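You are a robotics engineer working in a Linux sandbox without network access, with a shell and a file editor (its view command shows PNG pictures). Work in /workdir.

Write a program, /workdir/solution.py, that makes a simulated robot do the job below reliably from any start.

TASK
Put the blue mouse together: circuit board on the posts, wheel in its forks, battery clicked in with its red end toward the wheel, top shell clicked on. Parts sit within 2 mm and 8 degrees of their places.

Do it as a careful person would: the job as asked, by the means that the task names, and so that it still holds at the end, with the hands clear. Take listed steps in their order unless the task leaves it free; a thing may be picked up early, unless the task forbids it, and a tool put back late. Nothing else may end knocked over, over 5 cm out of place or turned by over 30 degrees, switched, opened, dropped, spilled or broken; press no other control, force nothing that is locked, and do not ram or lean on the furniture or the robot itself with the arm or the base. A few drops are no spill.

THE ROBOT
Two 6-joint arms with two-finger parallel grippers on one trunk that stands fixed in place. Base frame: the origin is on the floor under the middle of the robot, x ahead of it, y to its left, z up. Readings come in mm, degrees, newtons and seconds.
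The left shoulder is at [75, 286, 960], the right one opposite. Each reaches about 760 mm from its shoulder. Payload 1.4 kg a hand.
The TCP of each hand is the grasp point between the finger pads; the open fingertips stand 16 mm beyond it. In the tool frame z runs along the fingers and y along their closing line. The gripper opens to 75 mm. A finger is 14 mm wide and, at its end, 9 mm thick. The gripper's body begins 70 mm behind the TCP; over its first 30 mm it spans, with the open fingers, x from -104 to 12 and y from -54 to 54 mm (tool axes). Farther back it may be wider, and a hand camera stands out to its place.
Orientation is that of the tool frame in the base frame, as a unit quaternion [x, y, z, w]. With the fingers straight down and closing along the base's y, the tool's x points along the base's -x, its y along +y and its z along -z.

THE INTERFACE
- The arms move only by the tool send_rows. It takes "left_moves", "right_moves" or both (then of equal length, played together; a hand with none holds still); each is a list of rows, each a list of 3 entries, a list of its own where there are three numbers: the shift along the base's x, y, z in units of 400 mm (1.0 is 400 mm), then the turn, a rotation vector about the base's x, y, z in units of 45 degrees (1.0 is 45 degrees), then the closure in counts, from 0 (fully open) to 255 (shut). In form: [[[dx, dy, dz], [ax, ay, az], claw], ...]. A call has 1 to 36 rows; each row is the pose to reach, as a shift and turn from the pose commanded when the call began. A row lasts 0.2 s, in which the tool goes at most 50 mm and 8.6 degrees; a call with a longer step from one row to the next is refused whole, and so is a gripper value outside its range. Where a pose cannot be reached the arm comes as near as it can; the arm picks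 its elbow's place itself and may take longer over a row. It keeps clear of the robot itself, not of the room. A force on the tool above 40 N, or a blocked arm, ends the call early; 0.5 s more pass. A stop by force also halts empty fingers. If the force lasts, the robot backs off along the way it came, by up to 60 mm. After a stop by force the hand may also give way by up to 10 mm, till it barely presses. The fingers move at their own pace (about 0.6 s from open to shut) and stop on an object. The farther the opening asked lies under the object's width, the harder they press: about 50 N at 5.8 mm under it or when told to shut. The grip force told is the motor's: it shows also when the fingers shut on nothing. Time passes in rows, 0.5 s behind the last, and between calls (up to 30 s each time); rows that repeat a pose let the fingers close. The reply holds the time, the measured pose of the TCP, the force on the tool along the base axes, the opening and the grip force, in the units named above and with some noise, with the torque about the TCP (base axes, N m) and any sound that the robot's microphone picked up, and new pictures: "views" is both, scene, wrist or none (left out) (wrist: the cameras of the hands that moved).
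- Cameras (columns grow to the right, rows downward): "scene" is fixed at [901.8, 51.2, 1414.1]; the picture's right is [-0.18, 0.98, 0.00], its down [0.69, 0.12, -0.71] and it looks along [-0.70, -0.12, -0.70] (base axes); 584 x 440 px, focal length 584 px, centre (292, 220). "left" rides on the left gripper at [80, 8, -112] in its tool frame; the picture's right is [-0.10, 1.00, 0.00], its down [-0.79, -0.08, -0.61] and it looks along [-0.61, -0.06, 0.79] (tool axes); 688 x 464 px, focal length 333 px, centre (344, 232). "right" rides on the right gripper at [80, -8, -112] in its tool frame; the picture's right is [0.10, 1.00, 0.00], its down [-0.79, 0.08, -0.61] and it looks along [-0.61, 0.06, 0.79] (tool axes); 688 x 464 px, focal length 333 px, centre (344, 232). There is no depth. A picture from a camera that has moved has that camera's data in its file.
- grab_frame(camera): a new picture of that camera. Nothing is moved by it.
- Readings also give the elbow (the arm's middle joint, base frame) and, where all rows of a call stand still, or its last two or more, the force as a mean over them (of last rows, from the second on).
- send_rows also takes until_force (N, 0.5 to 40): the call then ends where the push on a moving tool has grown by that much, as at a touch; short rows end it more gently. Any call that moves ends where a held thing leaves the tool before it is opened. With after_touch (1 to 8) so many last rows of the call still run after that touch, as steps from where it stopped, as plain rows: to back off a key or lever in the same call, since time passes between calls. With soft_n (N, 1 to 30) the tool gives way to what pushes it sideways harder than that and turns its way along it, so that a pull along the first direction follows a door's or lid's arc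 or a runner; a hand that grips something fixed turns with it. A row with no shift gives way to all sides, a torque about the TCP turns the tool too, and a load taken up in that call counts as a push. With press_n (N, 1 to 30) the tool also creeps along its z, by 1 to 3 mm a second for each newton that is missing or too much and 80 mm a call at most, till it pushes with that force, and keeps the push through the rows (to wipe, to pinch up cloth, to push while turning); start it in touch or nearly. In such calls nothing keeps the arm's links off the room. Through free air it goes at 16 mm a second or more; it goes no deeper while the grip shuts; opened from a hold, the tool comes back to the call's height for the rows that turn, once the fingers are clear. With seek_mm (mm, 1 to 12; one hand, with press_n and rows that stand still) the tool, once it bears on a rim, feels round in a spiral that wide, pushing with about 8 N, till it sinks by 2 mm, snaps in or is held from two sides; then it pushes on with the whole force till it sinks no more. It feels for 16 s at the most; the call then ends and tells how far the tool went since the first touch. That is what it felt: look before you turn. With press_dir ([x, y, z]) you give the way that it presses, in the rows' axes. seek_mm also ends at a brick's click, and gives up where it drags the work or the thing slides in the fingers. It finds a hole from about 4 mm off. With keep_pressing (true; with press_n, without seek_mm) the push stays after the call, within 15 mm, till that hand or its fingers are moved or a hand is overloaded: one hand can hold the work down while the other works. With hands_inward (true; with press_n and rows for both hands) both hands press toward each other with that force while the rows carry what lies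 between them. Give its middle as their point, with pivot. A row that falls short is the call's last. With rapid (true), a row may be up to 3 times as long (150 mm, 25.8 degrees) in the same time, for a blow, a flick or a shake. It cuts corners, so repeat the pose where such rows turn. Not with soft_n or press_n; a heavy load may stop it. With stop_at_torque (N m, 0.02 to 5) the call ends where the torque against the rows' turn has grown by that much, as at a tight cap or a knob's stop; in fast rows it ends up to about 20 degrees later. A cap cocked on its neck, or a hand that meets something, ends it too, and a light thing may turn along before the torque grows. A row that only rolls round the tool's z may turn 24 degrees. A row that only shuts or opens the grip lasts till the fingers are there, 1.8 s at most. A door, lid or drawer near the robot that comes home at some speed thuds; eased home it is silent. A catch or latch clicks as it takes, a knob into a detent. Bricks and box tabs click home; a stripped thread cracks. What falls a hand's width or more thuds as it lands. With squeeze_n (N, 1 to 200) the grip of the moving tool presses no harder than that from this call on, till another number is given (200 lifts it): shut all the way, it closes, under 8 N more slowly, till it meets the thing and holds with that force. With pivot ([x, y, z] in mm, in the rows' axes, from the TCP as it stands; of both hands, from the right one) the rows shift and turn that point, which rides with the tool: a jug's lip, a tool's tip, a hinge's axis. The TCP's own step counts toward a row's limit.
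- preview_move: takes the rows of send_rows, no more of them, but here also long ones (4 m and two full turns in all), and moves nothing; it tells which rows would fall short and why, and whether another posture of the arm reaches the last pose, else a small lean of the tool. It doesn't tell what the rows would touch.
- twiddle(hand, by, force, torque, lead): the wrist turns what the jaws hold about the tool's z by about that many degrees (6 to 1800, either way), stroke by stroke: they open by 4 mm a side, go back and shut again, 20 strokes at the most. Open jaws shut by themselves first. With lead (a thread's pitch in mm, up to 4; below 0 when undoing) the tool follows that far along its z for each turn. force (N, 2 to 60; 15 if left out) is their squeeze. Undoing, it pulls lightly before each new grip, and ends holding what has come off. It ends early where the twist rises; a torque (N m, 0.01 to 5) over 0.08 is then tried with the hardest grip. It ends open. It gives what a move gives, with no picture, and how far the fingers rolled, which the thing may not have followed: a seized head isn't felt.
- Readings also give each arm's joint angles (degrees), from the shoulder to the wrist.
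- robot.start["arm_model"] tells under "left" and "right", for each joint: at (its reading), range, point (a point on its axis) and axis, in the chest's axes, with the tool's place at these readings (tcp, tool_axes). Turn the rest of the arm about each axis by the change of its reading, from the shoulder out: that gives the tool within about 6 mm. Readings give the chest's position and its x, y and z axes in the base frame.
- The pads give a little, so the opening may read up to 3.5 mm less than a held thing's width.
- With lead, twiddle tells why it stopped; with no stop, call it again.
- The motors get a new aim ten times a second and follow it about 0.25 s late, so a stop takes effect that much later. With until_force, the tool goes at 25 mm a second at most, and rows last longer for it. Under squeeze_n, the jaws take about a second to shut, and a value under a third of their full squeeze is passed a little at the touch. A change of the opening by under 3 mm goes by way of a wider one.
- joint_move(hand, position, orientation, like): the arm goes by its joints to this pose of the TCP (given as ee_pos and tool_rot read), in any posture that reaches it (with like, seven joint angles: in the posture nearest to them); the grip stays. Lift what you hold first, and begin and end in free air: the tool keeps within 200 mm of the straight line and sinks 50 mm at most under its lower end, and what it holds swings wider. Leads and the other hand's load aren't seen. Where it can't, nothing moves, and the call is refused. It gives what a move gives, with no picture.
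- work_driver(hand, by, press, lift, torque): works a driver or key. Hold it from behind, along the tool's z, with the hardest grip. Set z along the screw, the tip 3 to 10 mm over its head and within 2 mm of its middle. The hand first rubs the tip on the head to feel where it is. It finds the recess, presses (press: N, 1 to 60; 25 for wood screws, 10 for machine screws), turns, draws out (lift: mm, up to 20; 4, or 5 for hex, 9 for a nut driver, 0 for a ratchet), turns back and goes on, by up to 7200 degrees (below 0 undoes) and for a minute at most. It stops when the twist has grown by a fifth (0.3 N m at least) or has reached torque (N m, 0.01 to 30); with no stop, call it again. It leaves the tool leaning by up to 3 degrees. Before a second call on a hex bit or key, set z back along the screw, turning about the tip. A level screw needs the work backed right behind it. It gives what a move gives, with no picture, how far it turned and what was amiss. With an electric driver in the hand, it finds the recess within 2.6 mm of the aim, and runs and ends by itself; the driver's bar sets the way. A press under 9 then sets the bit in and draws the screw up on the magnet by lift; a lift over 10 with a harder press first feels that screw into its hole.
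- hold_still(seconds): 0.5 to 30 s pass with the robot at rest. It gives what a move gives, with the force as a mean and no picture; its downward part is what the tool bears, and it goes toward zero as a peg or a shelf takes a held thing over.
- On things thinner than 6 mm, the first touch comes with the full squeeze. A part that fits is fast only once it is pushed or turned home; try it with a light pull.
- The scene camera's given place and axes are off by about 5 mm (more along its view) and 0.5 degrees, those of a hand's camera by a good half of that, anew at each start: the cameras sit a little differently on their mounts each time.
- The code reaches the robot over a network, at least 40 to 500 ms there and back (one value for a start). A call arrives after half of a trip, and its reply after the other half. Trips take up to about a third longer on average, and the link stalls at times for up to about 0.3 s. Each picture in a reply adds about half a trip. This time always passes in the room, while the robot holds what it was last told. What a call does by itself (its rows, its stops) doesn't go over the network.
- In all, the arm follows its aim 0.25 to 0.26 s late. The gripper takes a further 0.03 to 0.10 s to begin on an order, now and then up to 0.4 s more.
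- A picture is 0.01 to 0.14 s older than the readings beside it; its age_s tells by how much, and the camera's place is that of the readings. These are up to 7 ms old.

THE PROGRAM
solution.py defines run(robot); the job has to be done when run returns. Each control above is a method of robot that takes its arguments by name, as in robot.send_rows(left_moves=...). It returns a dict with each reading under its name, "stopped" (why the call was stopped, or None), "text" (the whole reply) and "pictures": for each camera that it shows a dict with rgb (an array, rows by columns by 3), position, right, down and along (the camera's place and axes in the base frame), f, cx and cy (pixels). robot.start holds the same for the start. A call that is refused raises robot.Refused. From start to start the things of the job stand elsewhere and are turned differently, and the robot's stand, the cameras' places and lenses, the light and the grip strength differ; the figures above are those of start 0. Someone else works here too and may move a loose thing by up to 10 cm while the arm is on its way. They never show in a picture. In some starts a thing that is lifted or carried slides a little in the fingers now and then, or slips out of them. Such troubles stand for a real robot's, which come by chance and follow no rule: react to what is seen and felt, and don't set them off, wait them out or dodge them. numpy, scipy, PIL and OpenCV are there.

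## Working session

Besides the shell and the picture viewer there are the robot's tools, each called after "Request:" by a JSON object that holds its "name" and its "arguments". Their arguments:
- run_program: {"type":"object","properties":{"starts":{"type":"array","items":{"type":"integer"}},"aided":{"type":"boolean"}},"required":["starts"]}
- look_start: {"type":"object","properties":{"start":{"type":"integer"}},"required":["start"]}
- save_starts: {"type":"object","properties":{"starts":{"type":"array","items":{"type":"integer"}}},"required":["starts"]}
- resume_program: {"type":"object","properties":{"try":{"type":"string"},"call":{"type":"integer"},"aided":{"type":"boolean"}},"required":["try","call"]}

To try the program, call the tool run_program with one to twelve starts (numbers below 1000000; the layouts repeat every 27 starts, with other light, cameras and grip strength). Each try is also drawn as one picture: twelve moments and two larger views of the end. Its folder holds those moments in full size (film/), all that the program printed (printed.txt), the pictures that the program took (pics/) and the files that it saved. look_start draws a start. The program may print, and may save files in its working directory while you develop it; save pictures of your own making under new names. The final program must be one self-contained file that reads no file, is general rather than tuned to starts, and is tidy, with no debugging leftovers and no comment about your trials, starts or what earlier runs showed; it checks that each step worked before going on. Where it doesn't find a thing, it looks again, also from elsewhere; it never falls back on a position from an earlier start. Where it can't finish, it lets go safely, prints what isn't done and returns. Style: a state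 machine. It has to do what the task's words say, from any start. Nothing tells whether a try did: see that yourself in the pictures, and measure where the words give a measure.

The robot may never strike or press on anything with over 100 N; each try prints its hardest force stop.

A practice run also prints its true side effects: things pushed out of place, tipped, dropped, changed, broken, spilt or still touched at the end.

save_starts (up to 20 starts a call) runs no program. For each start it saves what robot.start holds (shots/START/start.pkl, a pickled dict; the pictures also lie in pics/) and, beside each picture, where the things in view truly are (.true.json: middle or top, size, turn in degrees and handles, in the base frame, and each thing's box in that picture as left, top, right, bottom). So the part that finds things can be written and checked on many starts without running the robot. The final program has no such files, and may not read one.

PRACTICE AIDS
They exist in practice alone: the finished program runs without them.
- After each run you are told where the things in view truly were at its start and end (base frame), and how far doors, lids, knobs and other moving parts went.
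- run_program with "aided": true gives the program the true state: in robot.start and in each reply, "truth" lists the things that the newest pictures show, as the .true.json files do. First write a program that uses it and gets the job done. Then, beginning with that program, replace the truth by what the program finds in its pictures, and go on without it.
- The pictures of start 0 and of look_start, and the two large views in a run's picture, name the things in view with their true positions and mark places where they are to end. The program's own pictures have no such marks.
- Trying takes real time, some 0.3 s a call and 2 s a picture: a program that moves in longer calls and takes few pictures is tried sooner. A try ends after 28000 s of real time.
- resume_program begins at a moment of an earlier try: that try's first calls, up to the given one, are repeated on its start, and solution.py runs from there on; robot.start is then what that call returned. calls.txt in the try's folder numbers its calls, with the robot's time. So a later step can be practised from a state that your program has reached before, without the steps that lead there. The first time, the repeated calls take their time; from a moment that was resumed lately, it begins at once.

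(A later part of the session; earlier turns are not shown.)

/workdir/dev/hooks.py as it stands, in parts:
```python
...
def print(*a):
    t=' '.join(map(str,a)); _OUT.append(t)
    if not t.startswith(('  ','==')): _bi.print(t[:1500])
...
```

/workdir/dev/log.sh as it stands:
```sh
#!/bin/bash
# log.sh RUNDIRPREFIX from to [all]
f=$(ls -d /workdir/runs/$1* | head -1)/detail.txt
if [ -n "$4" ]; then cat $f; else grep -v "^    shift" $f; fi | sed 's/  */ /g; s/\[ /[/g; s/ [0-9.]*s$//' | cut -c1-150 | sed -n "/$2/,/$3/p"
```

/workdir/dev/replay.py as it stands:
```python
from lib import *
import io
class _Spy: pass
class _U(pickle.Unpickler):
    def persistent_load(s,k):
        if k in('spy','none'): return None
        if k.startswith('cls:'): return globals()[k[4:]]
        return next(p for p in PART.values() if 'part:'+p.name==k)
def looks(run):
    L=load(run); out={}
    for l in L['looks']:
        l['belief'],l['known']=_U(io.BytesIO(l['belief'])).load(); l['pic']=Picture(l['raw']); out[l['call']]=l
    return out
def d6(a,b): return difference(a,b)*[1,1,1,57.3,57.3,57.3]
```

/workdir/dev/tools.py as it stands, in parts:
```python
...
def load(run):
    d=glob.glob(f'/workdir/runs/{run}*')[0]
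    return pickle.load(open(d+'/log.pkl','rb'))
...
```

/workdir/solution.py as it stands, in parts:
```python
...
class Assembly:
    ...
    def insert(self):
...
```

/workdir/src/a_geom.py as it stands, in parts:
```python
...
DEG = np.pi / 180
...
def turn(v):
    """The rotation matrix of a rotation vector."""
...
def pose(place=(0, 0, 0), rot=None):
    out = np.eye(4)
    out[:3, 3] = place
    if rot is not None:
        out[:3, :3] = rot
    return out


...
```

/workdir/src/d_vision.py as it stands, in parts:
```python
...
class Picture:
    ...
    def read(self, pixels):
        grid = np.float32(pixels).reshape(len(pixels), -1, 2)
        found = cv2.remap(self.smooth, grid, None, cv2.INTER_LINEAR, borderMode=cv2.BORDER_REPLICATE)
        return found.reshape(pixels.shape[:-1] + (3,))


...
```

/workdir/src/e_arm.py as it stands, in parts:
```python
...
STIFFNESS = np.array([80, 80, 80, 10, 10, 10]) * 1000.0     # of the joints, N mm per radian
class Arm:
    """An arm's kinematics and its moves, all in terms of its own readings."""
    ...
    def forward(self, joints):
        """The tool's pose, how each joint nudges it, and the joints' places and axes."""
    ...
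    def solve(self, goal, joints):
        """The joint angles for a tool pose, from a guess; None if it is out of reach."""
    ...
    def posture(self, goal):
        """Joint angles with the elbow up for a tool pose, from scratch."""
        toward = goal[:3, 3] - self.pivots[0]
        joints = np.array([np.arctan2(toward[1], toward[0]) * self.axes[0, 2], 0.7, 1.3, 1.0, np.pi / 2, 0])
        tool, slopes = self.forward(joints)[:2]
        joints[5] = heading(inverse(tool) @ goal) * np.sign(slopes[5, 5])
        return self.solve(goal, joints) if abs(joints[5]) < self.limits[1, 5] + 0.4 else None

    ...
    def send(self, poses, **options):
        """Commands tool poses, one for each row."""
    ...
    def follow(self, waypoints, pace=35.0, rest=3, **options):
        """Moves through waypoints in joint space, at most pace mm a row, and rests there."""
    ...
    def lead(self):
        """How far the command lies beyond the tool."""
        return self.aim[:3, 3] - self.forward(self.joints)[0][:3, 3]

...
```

Request:
{"name": "run_program", "arguments": {"starts": [29,53,30,32,33,36]}}

```text
start 29: the program ran to its end; ended at 451 s after 210 calls; force stops 0; side effects: none; picture: runs/022_start29/film.png
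truly, at the start (base frame, mm): mouse circuit board middle [482.0, 229.0, 775.0], turned 62.0 degrees; orange scroll wheel middle [421.0, 195.0, 777.0], turned -45.0 degrees; mouse battery middle [496.0, 70.0, 771.0], turned -45.0 degrees; blue top shell middle [541.0, 25.0, 778.0], turned -45.0 degrees; yellow screwdriver middle [342.0, 410.0, 766.0], turned 129.0 degrees; mouse bottom shell middle [445.0, 120.0, 772.0], turned -45.0 degrees; shallow service tray middle [449.0, 117.0, 770.0], turned -45.0 degrees; smartphone middle [422.0, 431.0, 764.0], turned -55.0 degrees; screw tub middle [535.0, 297.0, 787.0], turned -45.0 degrees; green screwdriver middle [333.0, 563.0, 771.0], turned 43.0 degrees; bench drawer middle [428.0, 195.0, 661.0], slid to 0.0 (shut 0.0, open 300.0); eraser middle [424.0, 520.0, 764.0], turned -43.0 degrees; memory stick middle [574.0, 450.0, 823.0], turned -130.0 degrees; memory stick middle [604.0, 423.0, 827.0], turned 51.0 degrees; memory stick middle [586.0, 452.0, 820.0], turned 51.0 degrees; wired mouse middle [497.0, 523.0, 779.0], turned -57.0 degrees
truly, at the end (base frame, mm): orange scroll wheel middle [466.0, 145.0, 785.0], turned -45.0 degrees; blue top shell middle [443.0, 121.0, 786.0], turned -44.0 degrees; yellow screwdriver middle [342.0, 410.0, 766.0], turned 129.0 degrees; green screwdriver middle [333.0, 563.0, 771.0], turned 43.0 degrees; smartphone middle [422.0, 431.0, 764.0], turned -55.0 degrees; mouse bottom shell middle [443.0, 121.0, 772.0], turned -45.0 degrees; eraser middle [424.0, 520.0, 764.0], turned -43.0 degrees; screw tub middle [535.0, 297.0, 787.0], turned -45.0 degrees; shallow service tray middle [450.0, 115.0, 770.0], turned -45.0 degrees; bench drawer middle [428.0, 195.0, 661.0],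 slid to 0.0 (shut 0.0, open 300.0); wired mouse middle [497.0, 523.0, 779.0], turned -57.0 degrees; memory stick middle [574.0, 450.0, 823.0], turned -130.0 degrees; keyboard receiver middle [251.0, 654.0, 789.0], turned 138.0 degrees; monitor plug middle [313.0, 641.0, 767.0], turned 34.0 degrees; keypad phone middle [447.0, 584.0, 766.0], turned -58.0 degrees; memory stick middle [586.0, 452.0, 820.0], turned 51.0 degrees
truly, parts that move: bench drawer slides from 0 (shut) to 300 (open) mm: 0 at the start, 0 to 0 on the way, 0 at the end; Enter key slides from 0 (shut) to 4 (open) mm: -0 at the start, -0 to -0 on the way, -0 at the end
Setback with the circuit board: it is not seen where it lay.
Setback with the circuit board: it is not seen in the fingers.
The mouse is put together.
END calls 210 t=450 cpu=117

start 53: the program ran to its end; ended at 604 s after 319 calls; force stops 2, the hardest at 40 N; side effects: none; picture: runs/022_start53/film.png
truly, at the start (base frame, mm): mouse circuit board middle [366.0, 82.0, 777.0], turned 140.0 degrees; orange scroll wheel middle [456.0, 18.0, 777.0], turned -45.0 degrees; mouse battery middle [532.0, -107.0, 771.0], turned -45.0 degrees; blue top shell middle [580.0, -163.0, 778.0], turned -39.0 degrees; yellow screwdriver middle [377.0, 234.0, 766.0], turned 129.0 degrees; smartphone middle [457.0, 254.0, 764.0], turned -55.0 degrees; green screwdriver middle [368.0, 386.0, 771.0], turned 43.0 degrees; screw tub middle [570.0, 120.0, 787.0], turned -45.0 degrees; mouse bottom shell middle [481.0, -56.0, 772.0], turned -45.0 degrees; shallow service tray middle [484.0, -60.0, 770.0], turned -45.0 degrees; eraser middle [459.0, 344.0, 764.0], turned -43.0 degrees; memory stick middle [609.0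, 274.0, 823.0], turned -130.0 degrees; wired mouse middle [532.0, 346.0, 779.0], turned -57.0 degrees; bench drawer middle [463.0, 18.0, 661.0], slid to 0.0 (shut 0.0, open 300.0); memory stick middle [621.0, 276.0, 820.0], turned 51.0 degrees; memory stick middle [639.0, 246.0, 827.0], turned 52.0 degrees
truly, at the end (base frame, mm): mouse circuit board middle [492.0, -34.0, 779.0], turned -43.0 degrees; orange scroll wheel middle [496.0, -30.0, 785.0], turned -43.0 degrees; mouse battery middle [458.0, -70.0, 775.0], turned -43.0 degrees; blue top shell middle [473.0, -54.0, 786.0], turned -43.0 degrees; green screwdriver middle [368.0, 386.0, 771.0], turned 43.0 degrees; keyboard receiver middle [286.0, 477.0, 789.0], turned 138.0 degrees; monitor plug middle [348.0, 465.0, 767.0], turned 34.0 degrees; yellow screwdriver middle [377.0, 234.0, 766.0], turned 129.0 degrees; eraser middle [459.0, 344.0, 764.0], turned -43.0 degrees; smartphone middle [457.0, 254.0, 764.0], turned -55.0 degrees; keypad phone middle [482.0, 407.0, 766.0], turned -58.0 degrees; processor cooler middle [224.0, 589.0, 802.0], turned -42.0 degrees; wired mouse middle [532.0, 346.0, 779.0], turned -57.0 degrees; fitted mainboard middle [244.0, 623.0, 788.0], turned -42.0 degrees; keyboard tray middle [91.0, 374.0, 653.0], slid to 0.0 (shut 0.0, open 240.0); memory stick middle [503.0, 481.0, 762.0], turned -101.0 degrees
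truly, parts that move: bench drawer slides from 0 (shut) to 300 (open) mm: 0 at the start, 0 to 0 on the way, 0 at the end; keyboard tray slides from 0 (shut) to 240 (open) mm: 0 at the start, 0 to 0 on the way, 0 at the end
Setback with the top shell: the fingers have not closed on it.
Setback with the top shell: the fingers have not closed on it.
Setback with the top shell: the fingers have not closed on it.
Setback with the top shell: the fingers have not closed on it.
Setback with the top shell: the fingers have not closed on it.
Setback with the top shell: the fingers have not closed on it.
The mouse is put together.
END calls 319 t=604 cpu=130

start 30: the program ran to its end; ended at 286 s after 164 calls; force stops 0; side effects: none; picture: runs/022_start30/film.png
truly, at the start (base frame, mm): mouse circuit board middle [303.0, 67.0, 778.0], turned 133.0 degrees; orange scroll wheel middle [421.0, 124.0, 777.0], turned -45.0 degrees; mouse battery middle [496.0, -1.0, 771.0], turned -45.0 degrees; blue top shell middle [541.0, -46.0, 778.0], turned -45.0 degrees; yellow screwdriver middle [342.0, 340.0, 766.0], turned 129.0 degrees; mouse bottom shell middle [445.0, 49.0, 772.0], turned -45.0 degrees; shallow service tray middle [449.0, 46.0, 770.0], turned -45.0 degrees; 8 mm case screw middle [513.0, 189.0, 767.0], turned 60.0 degrees; 8 mm case screw middle [526.0, 211.0, 773.0], turned -108.0 degrees; smartphone middle [422.0, 360.0, 764.0], turned -55.0 degrees; screw tub middle [535.0, 226.0, 787.0], turned -45.0 degrees; 8 mm case screw middle [537.0, 221.0, 773.0], turned 155.0 degrees; 8 mm case screw middle [537.0, 235.0, 769.0], turned -70.0 degrees; 6 mm case screw middle [523.0, 279.0, 767.0], turned 36.0 degrees; 8 mm case screw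 middle [558.0, 238.0, 772.0], turned 159.0 degrees; 6 mm case screw middle [549.0, 259.0, 767.0], turned -151.0 degrees
truly, at the end (base frame, mm): mouse circuit board middle [464.0, 68.0, 779.0], turned -47.0 degrees; orange scroll wheel middle [469.0, 72.0, 785.0], turned -47.0 degrees; mouse battery middle [427.0, 34.0, 774.0], turned -47.0 degrees; blue top shell middle [443.0, 49.0, 786.0], turned -47.0 degrees; yellow screwdriver middle [342.0, 340.0, 766.0], turned 129.0 degrees; green screwdriver middle [333.0, 492.0, 771.0], turned 43.0 degrees; smartphone middle [422.0, 360.0, 764.0], turned -55.0 degrees; eraser middle [424.0, 450.0, 764.0], turned -43.0 degrees; wired mouse middle [497.0, 452.0, 779.0], turned -57.0 degrees; 8 mm case screw middle [526.0, 211.0, 773.0], turned -108.0 degrees; screw tub middle [535.0, 226.0, 787.0], turned -45.0 degrees; 8 mm case screw middle [513.0, 189.0, 767.0], turned 60.0 degrees; keypad phone middle [447.0, 513.0, 766.0], turned -58.0 degrees; 8 mm case screw middle [537.0, 235.0, 769.0], turned -70.0 degrees; memory stick middle [574.0, 380.0, 823.0], turned -130.0 degrees; 6 mm case screw middle [549.0, 259.0, 767.0], turned -151.0 degrees
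truly, parts that move: bench drawer slides from 0 (shut) to 300 (open) mm: 0 at the start, 0 to 0 on the way, 0 at the end
The mouse is put together.
END calls 164 t=286 cpu=62

start 32: the program ran to its end; ended at 272 s after 166 calls; force stops 0; side effects: none; picture: runs/022_start32/film.png
truly, at the start (base frame, mm): mouse circuit board middle [235.0, 189.0, 769.0], turned 88.0 degrees; orange scroll wheel middle [315.0, 89.0, 777.0], turned -45.0 degrees; mouse battery middle [390.0, -36.0, 771.0], turned -45.0 degrees; blue top shell middle [435.0, -81.0, 778.0], turned -45.0 degrees; mouse bottom shell middle [339.0, 14.0, 772.0], turned -45.0 degrees; shallow service tray middle [343.0, 11.0, 770.0], turned -45.0 degrees; 8 mm case screw middle [411.0, 180.0, 772.0], turned 153.0 degrees; 6 mm case screw middle [397.0, 187.0, 767.0], turned -123.0 degrees; 8 mm case screw middle [420.0, 175.0, 773.0], turned -108.0 degrees; 6 mm case screw middle [391.0, 202.0, 767.0], turned 163.0 degrees; 6 mm case screw middle [382.0, 212.0, 767.0], turned 114.0 degrees; 6 mm case screw middle [400.0, 181.0, 767.0], turned 129.0 degrees; 8 mm case screw middle [409.0, 169.0, 768.0], turned 166.0 degrees; 6 mm case screw middle [406.0, 175.0, 768.0], turned -98.0 degrees; screw tub middle [428.0, 191.0, 787.0], turned -45.0 degrees; 6 mm case screw middle [398.0, 198.0, 768.0], turned 48.0 degrees
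truly, at the end (base frame, mm): orange scroll wheel middle [363.0, 41.0, 785.0], turned -45.0 degrees; blue top shell middle [338.0, 16.0, 786.0], turned -45.0 degrees; yellow screwdriver middle [236.0, 304.0, 766.0], turned 129.0 degrees; smartphone middle [316.0, 325.0, 764.0], turned -55.0 degrees; eraser middle [318.0, 414.0, 764.0], turned -43.0 degrees; green screwdriver middle [227.0, 457.0, 771.0], turned 43.0 degrees; memory stick middle [468.0, 345.0, 823.0], turned -130.0 degrees; wired mouse middle [391.0, 417.0, 779.0], turned -57.0 degrees; memory stick middle [480.0, 346.0, 820.0], turned 51.0 degrees; memory stick middle [483.0, 361.0, 817.0], turned -124.0 degrees; memory stick middle [498.0, 317.0, 827.0], turned 52.0 degrees; screw tub middle [428.0, 191.0, 787.0], turned -45.0 degrees; keypad phone middle [341.0, 478.0, 766.0], turned -58.0 degrees; memory stick middle [489.0, 369.0, 814.0], turned -124.0 degrees; memory stick middle [497.0, 377.0, 812.0], turned -124.0 degrees; memory stick middle [501.0, 383.0, 811.0], turned -124.0 degrees
truly, parts that move: bench drawer slides from 0 (shut) to 300 (open) mm: 0 at the start, 0 to 0 on the way, 0 at the end
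The mouse is put together.
END calls 166 t=272 cpu=39

start 33: the program ran to its end; ended at 317 s after 202 calls; force stops 0; side effects: none; picture: runs/022_start33/film.png
truly, at the start (base frame, mm): mouse circuit board middle [294.0, -12.0, 775.0], turned 117.0 degrees; orange scroll wheel middle [421.0, 53.0, 777.0], turned -45.0 degrees; mouse battery middle [496.0, -72.0, 771.0], turned -45.0 degrees; blue top shell middle [541.0, -117.0, 778.0], turned -45.0 degrees; yellow screwdriver middle [342.0, 269.0, 766.0], turned 129.0 degrees; smartphone middle [422.0, 289.0, 764.0], turned -55.0 degrees; 8 mm case screw middle [526.0, 140.0, 773.0], turned -108.0 degrees; 6 mm case screw middle [516.0, 182.0, 767.0], turned -83.0 degrees; mouse bottom shell middle [445.0, -21.0, 772.0], turned -45.0 degrees; 6 mm case screw middle [523.0, 156.0, 767.0], turned 164.0 degrees; screw tub middle [535.0, 156.0, 787.0], turned -45.0 degrees; shallow service tray middle [449.0, -25.0, 770.0], turned -45.0 degrees; 8 mm case screw middle [537.0, 150.0, 773.0], turned 155.0 degrees; 6 mm case screw middle [532.0, 186.0, 767.0], turned 125.0 degrees; green screwdriver middle [333.0, 421.0, 771.0], turned 43.0 degrees; 5 mm case screw middle [551.0, 125.0, 767.0], turned 57.0 degrees
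truly, at the end (base frame, mm): mouse circuit board middle [460.0, -2.0, 779.0], turned -43.0 degrees; orange scroll wheel middle [463.0, 3.0, 785.0], turned -43.0 degrees; mouse battery middle [426.0, -38.0, 775.0], turned -43.0 degrees; blue top shell middle [441.0, -22.0, 786.0], turned -43.0 degrees; green screwdriver middle [333.0, 421.0, 771.0], turned 43.0 degrees; yellow screwdriver middle [342.0, 269.0, 766.0], turned 129.0 degrees; smartphone middle [422.0, 289.0, 764.0], turned -55.0 degrees; eraser middle [424.0, 379.0, 764.0], turned -43.0 degrees; keyboard receiver middle [251.0, 512.0, 789.0], turned 138.0 degrees; monitor plug middle [313.0, 500.0, 767.0], turned 34.0 degrees; keypad phone middle [447.0, 443.0, 766.0], turned -58.0 degrees; wired mouse middle [497.0, 381.0, 779.0], turned -57.0 degrees; memory stick middle [574.0, 309.0, 823.0], turned -130.0 degrees; memory stick middle [586.0, 311.0, 820.0], turned 51.0 degrees; memory stick middle [589.0, 325.0, 817.0], turned -124.0 degrees; screw tub middle [535.0, 156.0, 787.0], turned -45.0 degrees
truly, parts that move: bench drawer slides from 0 (shut) to 300 (open) mm: 0 at the start, 0 to 0 on the way, 0 at the end
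Setback with the circuit board: it has stopped 5 mm above its seat.
The mouse is put together.
END calls 202 t=317 cpu=48

start 36: the program ran to its end; ended at 363 s after 184 calls; force stops 0; side effects: none; picture: runs/022_start36/film.png
truly, at the start (base frame, mm): mouse circuit board middle [378.0, -102.0, 769.0], turned 169.0 degrees; orange scroll wheel middle [386.0, 89.0, 777.0], turned -45.0 degrees; mouse battery middle [461.0, -36.0, 771.0], turned -45.0 degrees; blue top shell middle [506.0, -81.0, 778.0], turned -45.0 degrees; yellow screwdriver middle [307.0, 304.0, 766.0], turned 129.0 degrees; mouse bottom shell middle [410.0, 14.0, 772.0], turned -45.0 degrees; 8 mm case screw middle [453.0, 193.0, 769.0], turned -135.0 degrees; 6 mm case screw middle [464.0, 171.0, 767.0], turned -145.0 degrees; shallow service tray middle [414.0, 11.0, 770.0], turned -45.0 degrees; 6 mm case screw middle [453.0, 212.0, 767.0], turned 114.0 degrees; 6 mm case screw middle [461.0, 202.0, 767.0], turned 163.0 degrees; 6 mm case screw middle [468.0, 187.0, 767.0], turned -123.0 degrees; 6 mm case screw middle [471.0, 181.0, 767.0], turned 129.0 degrees; 8 mm case screw middle [477.0, 153.0, 767.0], turned 60.0 degrees; 8 mm case screw middle [482.0, 158.0, 767.0], turned -108.0 degrees; 8 mm case screw middle [480.0, 169.0, 768.0], turned 166.0 degrees
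truly, at the end (base frame, mm): mouse circuit board middle [428.0, 30.0, 779.0], turned -45.0 degrees; orange scroll wheel middle [432.0, 34.0, 785.0], turned -46.0 degrees; mouse battery middle [393.0, -5.0, 774.0], turned -45.0 degrees; blue top shell middle [408.0, 11.0, 786.0], turned -45.0 degrees; yellow screwdriver middle [307.0, 304.0, 766.0], turned 129.0 degrees; smartphone middle [387.0, 325.0, 764.0], turned -55.0 degrees; 6 mm case screw middle [453.0, 212.0, 767.0], turned 114.0 degrees; wired mouse middle [462.0, 417.0, 779.0], turned -57.0 degrees; 8 mm case screw middle [453.0, 193.0, 769.0], turned -135.0 degrees; 6 mm case screw middle [461.0, 202.0, 767.0], turned 163.0 degrees; 6 mm case screw middle [466.0, 212.0, 767.0], turned 51.0 degrees; 6 mm case screw middle [481.0, 217.0, 767.0], turned -83.0 degrees; 6 mm case screw middle [468.0, 187.0, 767.0], turned -123.0 degrees; 6 mm case screw middle [474.0, 199.0, 767.0], turned 2.0 degrees; 6 mm case screw middle [464.0, 171.0, 767.0], turned -145.0 degrees; 6 mm case screw middle [471.0, 181.0, 767.0], turned 129.0 degrees
truly, parts that move: bench drawer slides from 0 (shut) to 300 (open) mm: 0 at the start, 0 to 0 on the way, 0 at the end
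The mouse is put together.
END calls 184 t=363 cpu=59
```

```bash
cd /workdir/dev && ./log.sh 022_start53 '== reach top' '== carry top' all | grep -v "fingers \*\|recognise\|tub of\|bottom shell ok" | head -120 | cut -c1-140
```

```text
== reach top shell #136 t=242 cpu=60 ('right', (0, 0, 3), 0, -1, -20, 0, '')
 grip #137 65.0 -> 64.9 0.2 F [0.8 0.2 0.2]
 travel #138 right [580.1 -170. 830.3] miss [0.4 -0.6 -3.7] q [13. 63. 42. 61. 76. -35.] F [1.9 0.5 0.5]
 top shell ok *0.52 s0.8 d1.3 n313 | 0.52 s0.3 d1.3 n313 [146.7 -4.8 -7.2 -0.3 0.3 6.3]
 shift #140 asked [1.4 0.1 -27.1] went [2.4 -0.1 -27.1] twist 0.1 lead [0.6 -0.6 -4.2] F [-1.6 -0.1 0.6] op 64.9
 shift #141 asked [-0.7 0.2 -2.7] went [-0. 0.2 -3.4] twist 0.0 lead [-0.1 -0.6 -3.5] F [-1.6 0.1 0.7] op 64.9
 top shell ok *0.48 s0.7 d0.4 n335 | 0.48 s0.1 d0.4 n333 [146.7 -5. -7.3 -0.3 0.1 6.3]
 shift #143 asked [0. 0.1 -18.1] went [1.2 -0.2 -14.3] twist 0.1 lead [-0.4 -0.5 -7.7] F [-0.5 -0.1 3.6] op 64.8
 top shell ok *0.44 s0.6 d0.5 n340 | 0.44 s0.1 d0.4 n339 [146.8 -4.9 -7.4 -0.2 0.1 6.3]
 exert #145 0 went [0.3 0.2 -0.1] lead [-0.3 -0.2 0. ] F [2.3 0.5 0.1] op 64.9 
== pick top shell #145 t=260 cpu=63
 #146 stops so far: 1, the hardest at 40 N / stopped in row 1 (right hand): the force on the tool passed its limit at 40 N (the readings are
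 grip #146 0.0 -> 45.6 52.7 F [4.1 0.9 2.5]
Setback with the top shell: the fingers have not closed on it.
== recover top shell #146 t=261 cpu=63
 #147 stops so far: 1, the hardest at 40 N
 grip #147 65.0 -> 65.3 0.1 F [-2.4 -0.7 -0.1]
 #148 stops so far: 1, the hardest at 40 N
 shift #148 asked [0. 0. 24.2] went [-3. -1.2 11. ] twist 0.8 lead [2.6 1.6 12.1] F [-0.7 -0.2 -0.9] op 65.3
== choose top shell #148 t=265 cpu=63
== find top shell #148 t=265 cpu=63
 #149 stops so far: 1, the hardest at 40 N
 travel #149 right [550.4 -173.3 872.2] miss [2.2 1.3 10.5] q [14. 49. 62. 51. 89. 1.] F [-0.2 -0.1 -0.5]
 look #150 right camera fingers 0.24 s0.7 d0.2 n253
 top shell ok *0.65 s0.6 d6.2 n253 [148.3 -2.8 -7.9 -0.2 0.5 5.8]
== plan top shell #150 t=268 cpu=68
== reach top shell #150 t=268 cpu=70 ('right', (0, -12, 3), 0, -1, -20, 0, '')
 #151 stops so far: 1, the hardest at 40 N
 grip #151 65.0 -> 64.8 0.0 F [2.4 0.5 0. ]
 #152 stops so far: 1, the hardest at 40 N
 travel #152 right [575.1 -178.7 828.9] miss [1.5 -0.3 5.4] q [12. 61. 48. 58. 76. -36.] F [0.6 0.3 0.1]
 top shell ok *0.50 s0.7 d0.8 n286 | 0.50 s0.2 d0.8 n286 [147. -3.6 -8.1 -0.3 0.4 5.6]
 #154 stops so far: 1, the hardest at 40 N
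 shift #154 asked [1.8 -0.3 -19.4] went [3.7 -0.2 -17.5] twist 0.3 lead [0.6 -0.6 3.2] F [-1.9 -0.3 0.3] op 64.8
 #155 stops so far: 1, the hardest at 40 N
 shift #155 asked [-1.4 -0.1 -3.6] went [-1.7 -0.7 -5.1] twist 0.3 lead [0.8 -0.1 4.7] F [2. 0.5 0.3] op 64.8
 top shell ok *0.46 s0.4 d0.5 n305 | 0.45 s0.1 d0.7 n306 [146.9 -4.1 -7.8 -0.3 0.3 5.6]
 #157 stops so far: 1, the hardest at 40 N
 shift #157 asked [0.9 0.4 -17.3] went [3.5 0.5 -15.5] twist 0.5 lead [-0.6 -0. 2.5] F [-0.4 -0.1 0.7] op 64.8
 #158 stops so far: 1, the hardest at 40 N
 shift #158 asked [-2.3 -0. -3.3] went [-0.6 -0.6 -5.4] twist 0.3 lead [-2.2 0.6 4.7] F [3.9 0.8 1.4] op 64.8
 #159 stops so far: 1, the hardest at 40 N
 shift #159 asked [-1.7 0.6 1.6] went [-0.4 1. 0. ] twist 0.3 lead [-3.5 0.1 6.2] F [5. 0.7 0.1] op 64.8
 top shell ok *0.42 s1.7 d1.2 n320 | 0.43 s0.2 d1.2 n320 [146.9 -4.2 -7.8 -0.2 0.2 5.6]
 #161 stops so far: 1, the hardest at 40 N
 shift #161 asked [-0.9 0.6 1.4] went [0.4 0. -0.3] twist 0.3 lead [-3.5 0.8 7.4] F [5. 0.7 -0.1] op 64.8
 #162 stops so far: 1, the hardest at 40 N
 shift #162 asked [-1.2 0.5 1.6] went [-1.3 0.5 0.5] twist 0.1 lead [-3.5 0.8 8.5] F [3.5 0.5 -0.5] op 64.8
== pick top shell #162 t=292 cpu=73
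 #163 stops so far: 1, the hardest at 40 N
 grip #163 0.0 -> 59.6 57.5 F [0.9 0.3 -0.5]
 #164 stops so far: 1, the hardest at 40 N
 grip #164 65.0 -> 64.9 0.0 F [-0.2 -0.2 -0.3]
 #165 stops so far: 1, the hardest at 40 N
 shift #165 asked [0. 0. 4.] went [-1.6 -0.1 1.1] twist 0.5 lead [0.9 0.8 11.5] F [-2. -0.6 -1.2] op 64.9
 #166 stops so far: 1, the hardest at 40 N
 shift #166 asked [1.5 0.1 3. ] went [-0.1 -0.2 4.2] twist 0.3 lead [2.5 1.1 10.3] F [-1.9 -0.3 -0.6] op 64.9
 #167 stops so far: 1, the hardest at 40 N
 shift #167 asked [1.6 0.3 -0.8] went [4.4 0.9 5.5] twist 0.7 lead [-0.2 0.5 4.1] F [-3.7 -1.3 0.2] op 64.9
 #168 stops so far: 1, the hardest at 40 N
 shift #168 asked [-2.4 -0.6 -5.7] went [-3.1 -0.7 -7.1] twist 0.3 lead [0.4 0.6 5.4] F [1.4 -0.1 0.3] op 64.9
 #169 stops so far: 1, the hardest at 40 N
 grip #169 0.0 -> 59.1 58.1 F [2.5 0.3 1.1]
 #170 stops so far: 1, the hardest at 40 N
 grip #170 65.0 -> 65.1 0.1 F [2.5 0.4 -0. ]
 #171 stops so far: 1, the hardest at 40 N
 shift #171 asked [0. 0. 4.] went [-0.6 -0.3 0.7] twist 0.2 lead [2.4 1.6 10.5] F [1.5 0.3 -0.6] op 65.1
 #172 stops so far: 1, the hardest at 40 N
 shift #172 asked [0.6 0.3 3.5] went [0.6 0.1 3.1] twist 0.0 lead [2.4 1.8 10.9] F [-1.3 -0.2 -0.8] op 65.1
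 #173 stops so far: 1, the hardest at 40 N
 grip #173 0.0 -> 58.5 58.5 F [-1.5 -0.5 -1.2]
 #174 stops so far: 1, the hardest at 40 N
 grip #174 65.0 -> 65.4 0.1 F [-0.1 -0.1 -0.4]
 #175 stops so far: 1, the hardest at 40 N
 shift #175 asked [0. 0. 4.] went [-1.5 -0.3 0.9] twist 0.4 lead [3.2 1.5 12.5] F [-0.7 -0.4 -1. ] op 65.4
 #176 stops so far: 1, the hardest at 40 N
 shift #176 asked [1.3 0.3 3.2] went [2.5 0.7 5.4] twist 0.3 lead [2.1 1.1 10.4] F [-2.2 -0.6 -0.4] op 65.4
 #177 stops so far: 1, the hardest at 40 N
 shift #177 asked [-1. -0.3 -1.7] went [-1. -0.3 -1. ] twist 0.0 lead [2.1 1.1 9.7] F [3.4 0.7 -0.5] op 65.4
 #178 stops so far: 1, the hardest at 40 N
 shift #178 asked [-0.1 -0.1 -0.8] went [-0.2 -0.3 -0.5] twist 0.1 lead [2.3 1.3 9.4] F [1.6 0.1 -0.1] op 65.4
 #179 stops so far: 1, the hardest at 40 N
 grip #179 0.0 -> 44.3 55.2 F [-1.2 -0.1 1.1]
Setback with the top shell: the fingers have not closed on it.
== recover top shell #179 t=332 cpu=73
 #180 stops so far: 1, the hardest at 40 N
 grip #180 65.0 -> 64.6 0.1 F [-0.3 -0.1 0.6]
 #181 stops so far: 1, the hardest at 40 N
 shift #181 asked [0. 0. 25.8] went [-3. -1. 15.3] twist 0.9 lead [2.7 1.1 12.4] F [1.4 0.1 -1. ] op 64.6
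== choose top shell #181 t=336 cpu=73
== find top shell #181 t=336 cpu=73
 #182 stops so far: 1, the hardest at 40 N
 travel #182 right [571.1 -196.6 872.2] miss [2.4 1.5 11.3] q [10. 60. 41. 69. 73. -51.] F [-1.8 -0.3 -0.7]
 top shell ok *0.59 s0.6 d6.1 n262 [143.5 -0.5 -7.8 0.1 -0.3 5.6]
== plan top shell #183 t=338 cpu=80
== reach top shell #183 t=338 cpu=81 ('right', (0, 12, 3), 0, -1, -25, 0, '')
 #184 stops so far: 1, the hardest at 40 N
 grip #184 65.0 -> 64.5 0.0 F [2.7 0.4 -0.1]
 #185 stops so far: 1, the hardest at 40 N
 travel #185 right [594.8 -158.4 830. ] miss [0.4 1.1 2.5] q [13. 61. 48. 52. 74. -34.] F [-3. -1.1 0.3]
 top shell ok *0.48 s2.5 d4.0 n297 | 0.48 s0.8 d4.1 n298 [149.2 2.7 -6.7 0.6 -0.8 4.4]
 #187 stops so far: 1, the hardest at 40 N
 shift #187 asked [0.9 3.3 -22.5] went [2.4 2.8 -22.6] twist 0.1 lead [-0.2 1.7 2.4] F [-0.6 -0.5 0.6] op 64.5
 #188 stops so far: 1, the hardest at 40 N
 shift #188 asked [-1.3 0.8 0. ] went [-1.2 0.4 -2.1] twist 0.2 lead [-0.3 2. 4.5] F [3.4 0.3 0.2] op 64.5
 top shell ok *0.46 s1.8 d1.8 n359 | 0.47 s0.4 d1.9 n352 [148.8 2.1 -7. 0.4 -0.6 4. ]
 #190 stops so far: 1, the hardest at 40 N
 shift #190 asked [0.3 0.1 -18.1] went [2.4 0.2 -16. ] twist 0.3 lead [-1.2 1.7 2.1] F [-1.2 -0.3 0.6] op 64.5
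 #191 stops so far: 1, the hardest at 40 N
 shift #191 asked [-1.9 -0.1 -3.8] went [-0.4 -0.2 -5.4] twist 0.3 lead [-2.7 1.8 3.7] F [3.4 0.1 1.2] op 64.5
 #192 stops so far: 1, the hardest at 40 N
 shift #192 asked [-1.6 0.1 0. ] went [-0.1 0. 0.2] twist 0.3 lead [-4.1 1.9 3.6] F [5. 0.8 1.1] op 64.5
 top shell ok *0.43 s1.9 d1.8 n357 | 0.44 s0.4 d1.8 n349 [148.9 1.8 -6.7 0.4 -0.6 4. ]
== pick top shell #193 t=360 cpu=85
 #194 stops so far: 1, the hardest at 40 N
 grip #194 0.0 -> 59.2 57.9 F [2.6 0.2 0.9]
 #195 stops so far: 1, the hardest at 40 N
 grip #195 65.0 -> 65.3 0.1 F [0. -0.2 0.7]
 #196 stops so far: 1, the hardest at 40 N
 shift #196 asked [0. 0. 4.] went [-2.6 -0.8 -0.2] twist 0.6 lead [-0.1 2.3 7.6] F [-0.2 -0.1 -0.6] op 65.3
```

```bash
cd /workdir/dev && for d in ../runs/01[5-9]* ../runs/02*; do grep -v "stops so far" $d/detail.txt | awk -v n=$(basename $d) '/^== reach top/{r=$0} /shift #/{s=$0} /^== pick top/{p=1; last=s; next} p&&/grip #/{gsub(/ +/," ",last); sub(/twist.*lead/,"lead",last); sub(/.*asked/,"",last); sub(/op.*/,"",last); gsub(/ +/," ",r); sub(/.*\(.[lr]/,"",r); print n, last, $5, r; p=0}'; done | cut -c1-170;  ./log.sh 020_start28 '== pick top' '== find top' all | head
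```

```text
017_start15  [-1.7 -0.8 0. ] went [-1.6 -0.7 -1.4] lead [-1.2 -0.2 -0.5] F [ 1. 0.8 -0.1]  56.5 ight', -1, -10, 0, 0)
017_start21  [0.5 1. 1.8] went [-0. 1.4 2. ] lead [ 0.6 1.3 -0.1] F [-2.6 -1.2 0.1]  56.8 ight', -1, -25, 0, 0)
019_start3  [-0.6 -1. -4.1] went [-1.5 -1. -4.9] lead [-0.2 -1.6 -4.1] F [1. 0.7 1.8]  56.8 ight', (0, 0, 3), 0, -1, -20, 0, '')
020_start27  [-0.1 0.3 1.8] went [-2.2 -0.8 0.2] lead [ 0.1 -0.3 3.2] F [ 2.9 1.3 -0.6]  56.8 ight', (0, 0, 3), 0, -1, 0, 0, '')
020_start28  [-2.2 -0.8 -4.7] went [-0.1 -0.2 -0.8] lead [-4.5 0.1 -9.4] F [2.9 0.6 3.8]  55.9 ight', (0, 0, 3), 0, -1, -20, 0, '')
020_start28  [ -0.6 -0.5 -20.1] went [ 0.4 -0.4 -17.6] lead [-1.4 -0. -6.7] F [-0.9 -0. 3.1]  56.1 ight', (0, 0, 3), 0, -1, -20, 0, '')
020_start31  [-0.8 1.7 -8.2] went [-1.6 2. -8. ] lead [ 1.1 0.6 -2.8] F [-0.6 -0.3 0.4]  56.4 eft', (0, 0, 3), 0, -1, 10, 4, '')
020_start37  [1.5 1. 0. ] went [1.4 0.8 1.3] lead [-0.7 0.4 -2.9] F [-1.6 -1.2 0.1]  56.5 ight', (0, -12, 3), 0, -1, -25, 0, '')
021_start31  [-1.8 2. -7.2] went [-0.5 1.6 -5.4] lead [-3.4 0.9 -7.9] F [ 3.7 -3. 2.4]  55.2 eft', (0, 0, 3), 0, -1, 10, 4, '')
021_start41  [0.7 0.6 1.7] went [1.2 0.5 0.8] lead [ 0.9 -0.1 -0.7] F [-1.6 -0.1 -0.2]  56.7 ight', (0, 0, 3), 0, -1, -20, 0, '')
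021_start49  [ 0.2 -0.3 2.5] went [ 0.1 -0.3 0.3] lead [-1.5 -0.8 0.7] F [ 0.9 1. -0.4]  56.7 ight', (0, -12, 3), 0, -1, -35, 0, '')
021_start50  [-1.8 0.1 -4. ] went [-0.4 -0.2 -1. ] lead [-3.8 0.5 -8.1] F [1.5 0.1 3.3]  55.6 ight', (0, 0, 3), 0, -1, -20, 0, '')
021_start53  [-0.3 1.6 1.5] went [-0.4 0.7 0.1] lead [-6.5 4.3 1.2] F [ 3.3 -0.4 -0.3]  59.8 ight', (0, 0, 3), 0, -1, -20, 0, '')
022_start29  [1.1 0.7 0. ] went [ 1.8 0.3 -0.5] lead [-0.5 -0.2 -2.3] F [-1.2 -0.3 0.1]  57.0 ight', (0, 0, 3), 0, -1, -30, 0, '')
022_start30  [-2.3 -0.6 -4.4] went [-0.1 0.5 -1. ] lead [-3.6 -1.4 -8.5] F [3.2 1.9 2.9]  54.8 ight', (0, 0, 3), 0, -1, -20, 0, '')
022_start32  [ -0.5 0.6 -17.7] went [ 0.5 0.3 -13.7] lead [-1.3 0.3 -7.4] F [-2. -1.1 3.3]  54.6 ight', (0, 0, 3), 0, -1, 0, 0, '')
022_start33  [1. 0.4 1.7] went [0.5 0.5 0.7] lead [ 0.7 0.8 -1.7] F [-2.8 -1.2 0.1]  56.8 ight', (0, 0, 3), 0, -1, -15, 0, '')
022_start36  [-0.2 -1. -2.9] went [-0.2 -0.3 -3.8] lead [-0.8 1.6 -3.5] F [-0.1 -0.2 0.5]  56.5 ight', (0, 0, 3), 0, -1, -10, 0, '')
022_start53  [ 0. 0.1 -18.1] went [ 1.2 -0.2 -14.3] lead [-0.4 -0.5 -7.7] F [-0.5 -0.1 3.6]  45.6 ight', (0, 0, 3), 0, -1, -20, 0, '')
022_start53  [-1.2 0.5 1.6] went [-1.3 0.5 0.5] lead [-3.5 0.8 8.5] F [ 3.5 0.5 -0.5]  59.6 ight', (0, -12, 3), 0, -1, -20, 0, '')
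022_start53  [-1.6 0.1 0. ] went [-0.1 0. 0.2] lead [-4.1 1.9 3.6] F [5. 0.8 1.1]  59.2 ight', (0, 12, 3), 0, -1, -25, 0, '')
022_start53  [-0.9 0.1 0. ] went [-0.1 0.3 -1.9] lead [-2.4 1.4 3.2] F [2. 0. 0.3]  59.5 ight', (0, 0, 3), 0, -1, -25, 0, '')
022_start53  [ 0.3 0.6 -16.5] went [ 2. 0. -12.] lead [-0.1 1.1 -6.2] F [-1.6 -0.1 2.7]  44.8 ight', (0, -12, 3), 0, -1, -20, 0, '')
022_start53  [-1.3 0.3 -5.9] went [-0.1 0.3 -0.2] lead [ -1.2 1.1 -12.1] F [1.9 0.6 5. ]  46.8 ight', (0, -24, 3), 0, -1, -20, 0, '')
022_start53  [-0.6 -0.2 -1.5] went [ 1.1 -0.2 -0.4] lead [-3.3 2.1 -5.2] F [1.7 0.3 3.4]  55.1 ight', (0, 12, 3), 0, -1, -25, -4, '')
== pick top shell #205 t=375 cpu=72
 grip #206 0.0 -> 55.9 49.3 F [1.6 0.3 1. ]
 #207 stopped in row 6 (right hand): the held thing left the tool; the commanded pose is now the measured one
Setback with the top shell: the arm was stopped: stopped in row 6 (right hand): the held thing left the tool; the commanded pose is now the measured o
== recover top shell #207 t=380 cpu=72
 grip #208 65.0 -> 65.0 0.0 F [-2.5 -0.4 0. ]
== choose top shell #208 t=381 cpu=72
== find top shell #208 t=381 cpu=72
== pick top shell #218 t=398 cpu=76
 grip #219 0.0 -> 56.1 49.1 F [2.1 0.5 0.5]grep: ../runs/018_start3/detail.txt: No such file or directory
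```

```bash
cd /workdir/dev && python3 - <<'E'
from replay import *
L=load('022_start53')
for c,n,k,r in L['log']:
    if 'stopped' in r and r['stopped'] or c in (145,147): print(c,r['text'][:900],'\n')
E
grep -l joint_move ../runs/*/calls.txt | head
```

```text
145 time_s: 259.8
left_ee_pos: [249.4, 308.7, 977.6]
left_tool_rot: [0.005, 1.0, -0.011, -0.007]
left_contact_force: [0.3, -0.9, -0.2]
left_mean force: [-0.07, 0.01, 0.08]
left_ft_torque: [-0.02, 0.01, 0.03]
left_opening: 75.2
left_grasp_force: 0.0
left_joint angles: [-2.9, -7.7, 0.0, 112.4, 76.1, 88.7, -3.6]
left_elbow: [47.0, 296.6, 1222.9]
right_ee_pos: [577.7, -167.9, 789.1]
right_tool_rot: [-0.417, 0.893, 0.091, 0.144]
right_contact_force: [1.4, -0.1, -0.1]
right_mean force: [2.29, 0.54, 0.1]
right_ft_torque: [-0.02, 0.0, -0.05]
right_opening: 64.9
right_grasp_force: 0.1
right_joint angles: [12.8, 65.3, 0.0, 47.2, 53.3, 76.4, -35.6]
right_elbow: [310.7, -244.6, 1070.1]
right joints allow a turn about the tool's z of: [160.0, -80.0]
chest position: [0.0, -0.1, 959.9]
chest axes: [[1.0, 0.0, 0.0], [0.0, 1.0, 0.0], [0.0, 0.0, 1.0]] 

146 time_s: 260.7
left_ee_pos: [249.4, 308.8, 977.5]
left_tool_rot: [0.005, 1.0, -0.011, -0.006]
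left_contact_force: [0.3, 0.2, 0.1]
left_mean force: [0.21, -0.2, 0.33]
left_ft_torque: [0.01, -0.01, 0.03]
left_opening: 75.2
left_grasp_force: 0.1
left_joint angles: [-3.0, -7.7, 0.0, 112.4, 76.1, 88.7, -3.6]
left_elbow: [47.0, 296.6, 1222.9]
right_ee_pos: [579.5, -165.4, 800.2]
right_tool_rot: [-0.418, 0.891, 0.09, 0.152]
right_contact_force: [-8.6, -2.9, 1.5]
right_mean force: [4.08, 0.94, 2.51]
right_ft_torque: [0.05, -0.04, 0.03]
right_opening: 45.6
right_grasp_force: 52.7
right_joint angles: [13.0, 64.1, 0.0, 47.1, 53.6, 76.5, -35.4]
right_elbow: [310.9, -242.7, 1073.9]
right joints allow a turn about the tool's z of: [160.0, -80.0]
chest position: [0.0, -0.1, 959.9]
chest axes: [[1.0, 0.0, 0.0], [0.0, 1.0, 0.0], [0.0, 0.0, 1.0]]
stops so far: 1, the hardest at 40 N
stopped in row 1 (right 

147 time_s: 263.2
left_ee_pos: [249.4, 308.8, 977.5]
left_tool_rot: [0.005, 1.0, -0.011, -0.007]
left_contact_force: [0.5, 0.0, 0.4]
left_mean force: [-0.23, 0.05, 0.2]
left_ft_torque: [0.02, 0.01, 0.0]
left_opening: 75.2
left_grasp_force: 0.1
left_joint angles: [-3.0, -7.7, 0.0, 112.4, 76.1, 88.7, -3.6]
left_elbow: [47.0, 296.6, 1222.9]
right_ee_pos: [579.7, -165.9, 801.1]
right_tool_rot: [-0.417, 0.892, 0.09, 0.151]
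right_contact_force: [-2.3, -0.1, -0.4]
right_mean force: [-2.42, -0.73, -0.15]
right_ft_torque: [-0.01, -0.01, 0.01]
right_opening: 65.3
right_grasp_force: 0.1
right_joint angles: [12.9, 64.2, 0.0, 46.6, 54.0, 76.4, -35.4]
right_elbow: [310.9, -242.7, 1073.9]
right joints allow a turn about the tool's z of: [160.0, -80.0]
chest position: [0.0, -0.1, 959.9]
chest axes: [[1.0, 0.0, 0.0], [0.0, 1.0, 0.0], [0.0, 0.0, 1.0]]
stops so far: 1, the hardest at 40 N 

234 time_s: 449.2
left_ee_pos: [249.4, 308.8, 977.5]
left_tool_rot: [0.006, 1.0, -0.011, -0.007]
left_contact_force: [0.1, 0.3, 0.0]
left_mean force: [0.06, 0.15, 0.13]
left_ft_torque: [0.0, -0.01, 0.02]
left_opening: 75.2
left_grasp_force: 0.1
left_joint angles: [-3.0, -7.6, 0.0, 112.4, 76.1, 88.7, -3.6]
left_elbow: [47.0, 296.6, 1222.9]
right_ee_pos: [585.8, -156.3, 808.7]
right_tool_rot: [-0.403, 0.886, 0.113, 0.198]
right_contact_force: [1.0, 0.0, -0.3]
right_mean force: [-1.19, -0.17, 1.35]
right_ft_torque: [0.0, -0.01, -0.02]
right_opening: 0.0
right_grasp_force: 44.6
right_joint angles: [12.6, 59.8, 0.0, 54.6, 45.3, 72.9, -33.3]
right_elbow: [305.3, -243.6, 1094.0]
right joints allow a turn about the tool's z of: [150.0, -80.0]
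chest position: [0.0, -0.1, 959.9]
chest axes: [[1.0, 0.0, 0.0], [0.0, 1.0, 0.0], [0.0, 0.0, 1.0]]
stops so far: 1, the hardest at 40 N
stopped in row 4 (right 

264 time_s: 510.4
left_ee_pos: [249.4, 308.8, 977.5]
left_tool_rot: [0.006, 1.0, -0.011, -0.007]
left_contact_force: [-0.1, 0.2, -0.2]
left_mean force: [0.27, 0.18, -0.09]
left_ft_torque: [-0.01, 0.01, 0.02]
left_opening: 75.2
left_grasp_force: 0.0
left_joint angles: [-3.0, -7.6, 0.0, 112.4, 76.1, 88.7, -3.6]
left_elbow: [47.0, 296.6, 1222.9]
right_ee_pos: [570.0, -166.7, 797.5]
right_tool_rot: [-0.397, 0.901, 0.085, 0.153]
right_contact_force: [1.7, -0.1, 1.9]
right_mean force: [0.27, 0.32, 1.84]
right_ft_torque: [0.01, 0.02, -0.05]
right_opening: 46.8
right_grasp_force: 55.5
right_joint angles: [13.2, 60.5, 0.0, 54.8, 49.0, 77.4, -32.6]
right_elbow: [302.4, -241.4, 1089.7]
right joints allow a turn about the tool's z of: [150.0, -80.0]
chest position: [-0.1, -0.1, 959.9]
chest axes: [[1.0, 0.0, 0.0001], [0.0, 1.0, 0.0], [-0.0001, 0.0, 1.0]]
stops so far: 2, the hardest at 40 N
stopped in r 
```

```bash
cd /workdir && cat src/a_geom.py src/b_mesh.py src/c_parts.py src/d_vision.py src/e_arm.py > solution.py && cat >> solution.py <<'E'
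np.set_printoptions(precision=1, suppress=True)
def run(robot):
    arm=Arm(robot,'right')
    goal=pose((520,-170,900),turn(-0.6*Z)@np.diag([-1.,1,-1])@turn(-0.3*Y))
    arm.follow([arm.posture(goal)])
    def updown(tag):
        out=[]
        for d in (30,-30,-30,30):
            r=arm.follow([arm.solve(pose(d*Z)@arm.aim,arm.joints)],12)
            t,sl=arm.forward(arm.joints)[:2]
            w=np.r_[arm.force@t[:3,:3],1000*np.array(r['right_ft_torque'])@t[:3,:3]]
            est=arm.forward(arm.joints-sl.T@w/STIFFNESS)[0][:3,3]-t[:3,3]
            out.append('%s~%s'%(arm.lead(),est))
        print(tag,*out)
    updown('fresh')
    arm.aim=pose((3,-2,8))@arm.aim
    updown('offset')
    r=robot.joint_move(hand='right',position=arm.aim[:3,3].tolist(),orientation=Rotation.from_matrix(arm.aim[:3,:3]).as_quat().tolist(),like=np.insert(arm.joints/DEG,2,0).tolist())
    arm.read(r); print(r['time_s'],arm.lead(),r['stopped'],r['text'][-200:])
    updown('anchored')
    r=robot.joint_move(hand='right',position=arm.aim[:3,3].tolist(),orientation=Rotation.from_matrix(arm.aim[:3,:3]).as_quat().tolist(),like=np.insert(arm.joints/DEG,2,0).tolist())
    arm.read(r); print(r['time_s'],arm.lead(),r['stopped'])
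    updown('anchored')
E
```

```text
(no output)
```

Request:
{"name": "run_program", "arguments": {"starts": [53]}}

```text
start 53: the program ran to its end; ended at 35 s after 19 calls; force stops 0; side effects: none; picture: runs/023_start53/film.png
truly, at the start (base frame, mm): mouse circuit board middle [366.0, 82.0, 777.0], turned 140.0 degrees; orange scroll wheel middle [456.0, 18.0, 777.0], turned -45.0 degrees; mouse battery middle [532.0, -107.0, 771.0], turned -45.0 degrees; blue top shell middle [580.0, -163.0, 778.0], turned -39.0 degrees; yellow screwdriver middle [377.0, 234.0, 766.0], turned 129.0 degrees; smartphone middle [457.0, 254.0, 764.0], turned -55.0 degrees; green screwdriver middle [368.0, 386.0, 771.0], turned 43.0 degrees; screw tub middle [570.0, 120.0, 787.0], turned -45.0 degrees; mouse bottom shell middle [481.0, -56.0, 772.0], turned -45.0 degrees; shallow service tray middle [484.0, -60.0, 770.0], turned -45.0 degrees; eraser middle [459.0, 344.0, 764.0], turned -43.0 degrees; memory stick middle [609.0, 274.0, 823.0], turned -130.0 degrees; wired mouse middle [532.0, 346.0, 779.0], turned -57.0 degrees; bench drawer middle [463.0, 18.0, 661.0], slid to 0.0 (shut 0.0, open 300.0); memory stick middle [621.0, 276.0, 820.0], turned 51.0 degrees; memory stick middle [639.0, 246.0, 827.0], turned 52.0 degrees
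truly, at the end (base frame, mm): mouse circuit board middle [366.0, 82.0, 777.0], turned 140.0 degrees; orange scroll wheel middle [456.0, 18.0, 777.0], turned -45.0 degrees; mouse battery middle [532.0, -107.0, 771.0], turned -45.0 degrees; blue top shell middle [580.0, -163.0, 778.0], turned -39.0 degrees; mouse bottom shell middle [481.0, -56.0, 772.0], turned -45.0 degrees; shallow service tray middle [484.0, -60.0, 770.0], turned -45.0 degrees; yellow screwdriver middle [377.0, 234.0, 766.0], turned 129.0 degrees; smartphone middle [457.0, 254.0, 764.0], turned -55.0 degrees; green screwdriver middle [368.0, 386.0, 771.0], turned 43.0 degrees; bench drawer middle [463.0, 18.0, 661.0], slid to 0.0 (shut 0.0, open 300.0); screw tub middle [570.0, 120.0, 787.0], turned -45.0 degrees; eraser middle [459.0, 344.0, 764.0], turned -43.0 degrees; memory stick middle [609.0, 274.0, 823.0], turned -130.0 degrees; wired mouse middle [532.0, 346.0, 779.0], turned -57.0 degrees; memory stick middle [621.0, 276.0, 820.0], turned 51.0 degrees; memory stick middle [639.0, 246.0, 827.0], turned 52.0 degrees
truly, parts that move: bench drawer slides from 0 (shut) to 300 (open) mm: 0 at the start, 0 to 0 on the way, 0 at the end
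fresh [ 0.9 -0.2  0.2]~[ 5.5 -0.2  3.5] [ 1.9 -0.5  2.1]~[-24.2  -8.7  -5.9] [-0.3 -0.5 -4. ]~[ 2.3 -0.9 -1.3] [ 1.2 -0.2  3.4]~[5.9 1.8 4.6]
offset [ 3.7 -2.1  9.3]~[12.9  5.   7.1] [ 3.6 -2.3  9.2]~[-13.8  -6.   -3.7] [ 2.9 -2.5  4.6]~[-0.5  0.1 -1. ] [ 4.3 -2.  13. ]~[3.1 0.4 3.8]
19.9 [ 0.2 -1.3 -1.4] None 1
right_joint angles: [16.2, 45.4, 0.0, 56.4, 66.7, 103.1, 49.4]
right_elbow: [260.7, -242.9, 1145.7]
chest position: [0.0, -0.1, 959.9]
chest axes: [[1.0, 0.0, 0.0], [0.0, 1.0, 0.0], [0.0, 0.0, 1.0]]
anchored [ 1.4 -1.  -1.3]~[24.   8.4  9.2] [ 0.6 -0.9 -0.2]~[-19.2  -8.1  -6.4] [ 0.9 -0.9 -1.5]~[-13.9  -7.1  -5. ] [ 1.2 -0.8  3.1]~[13.4  3.4  7.3]
28.0 [ 1.  -0.3  2.9] None
anchored [ 0.3 -0.7 -2.2]~[27.3 10.  12. ] [1.5 0.1 2.9]~[-22.4  -7.2  -6.4] [ 1.  -0.6 -1.2]~[-7.7 -1.9 -3.8] [ 1.1 -0.   4. ]~[6.9 0.9 5.2]
```

```bash
cd /workdir && cat src/a_geom.py src/b_mesh.py src/c_parts.py src/d_vision.py src/e_arm.py > solution.py && cat >> solution.py <<'E'
np.set_printoptions(precision=1, suppress=True)
def run(robot):
    arm=Arm(robot,'right')
    for q in ([33,64,35,81,79,-103],[20,50,62,50,81,-24]):
        j=np.array(q)*DEG
        j2=arm.solve(pose(60*Z)@arm.forward(j)[0]@pose(rot=np.eye(3)),j) if q[2]>50 else j+np.array([0,-8,0,8,0,0])*DEG
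        arm.follow([j2])
        for rows,rest in ((1,3),(4,3),(8,1),(1,8)):
            out=[]
            arm.follow([j2])
            for d in (-20,-6,6,-6,3,-3,-3,6):
                t0=arm.forward(arm.joints)[0]
                step=np.array([0.3*d,0.2*d,d])
                a=arm.aim
                arm.send([pose(step*(k+1)/rows)@a for k in range(rows)]+[pose(step)@a]*rest)
                t1=arm.forward(arm.joints)[0]
                out.append('%d:%.1f/%.1f'%(d,(t1-t0)[2,3],arm.lead()[2]))
            print(q[2],rows,rest,*out)
E
```

```text
(no output)
```

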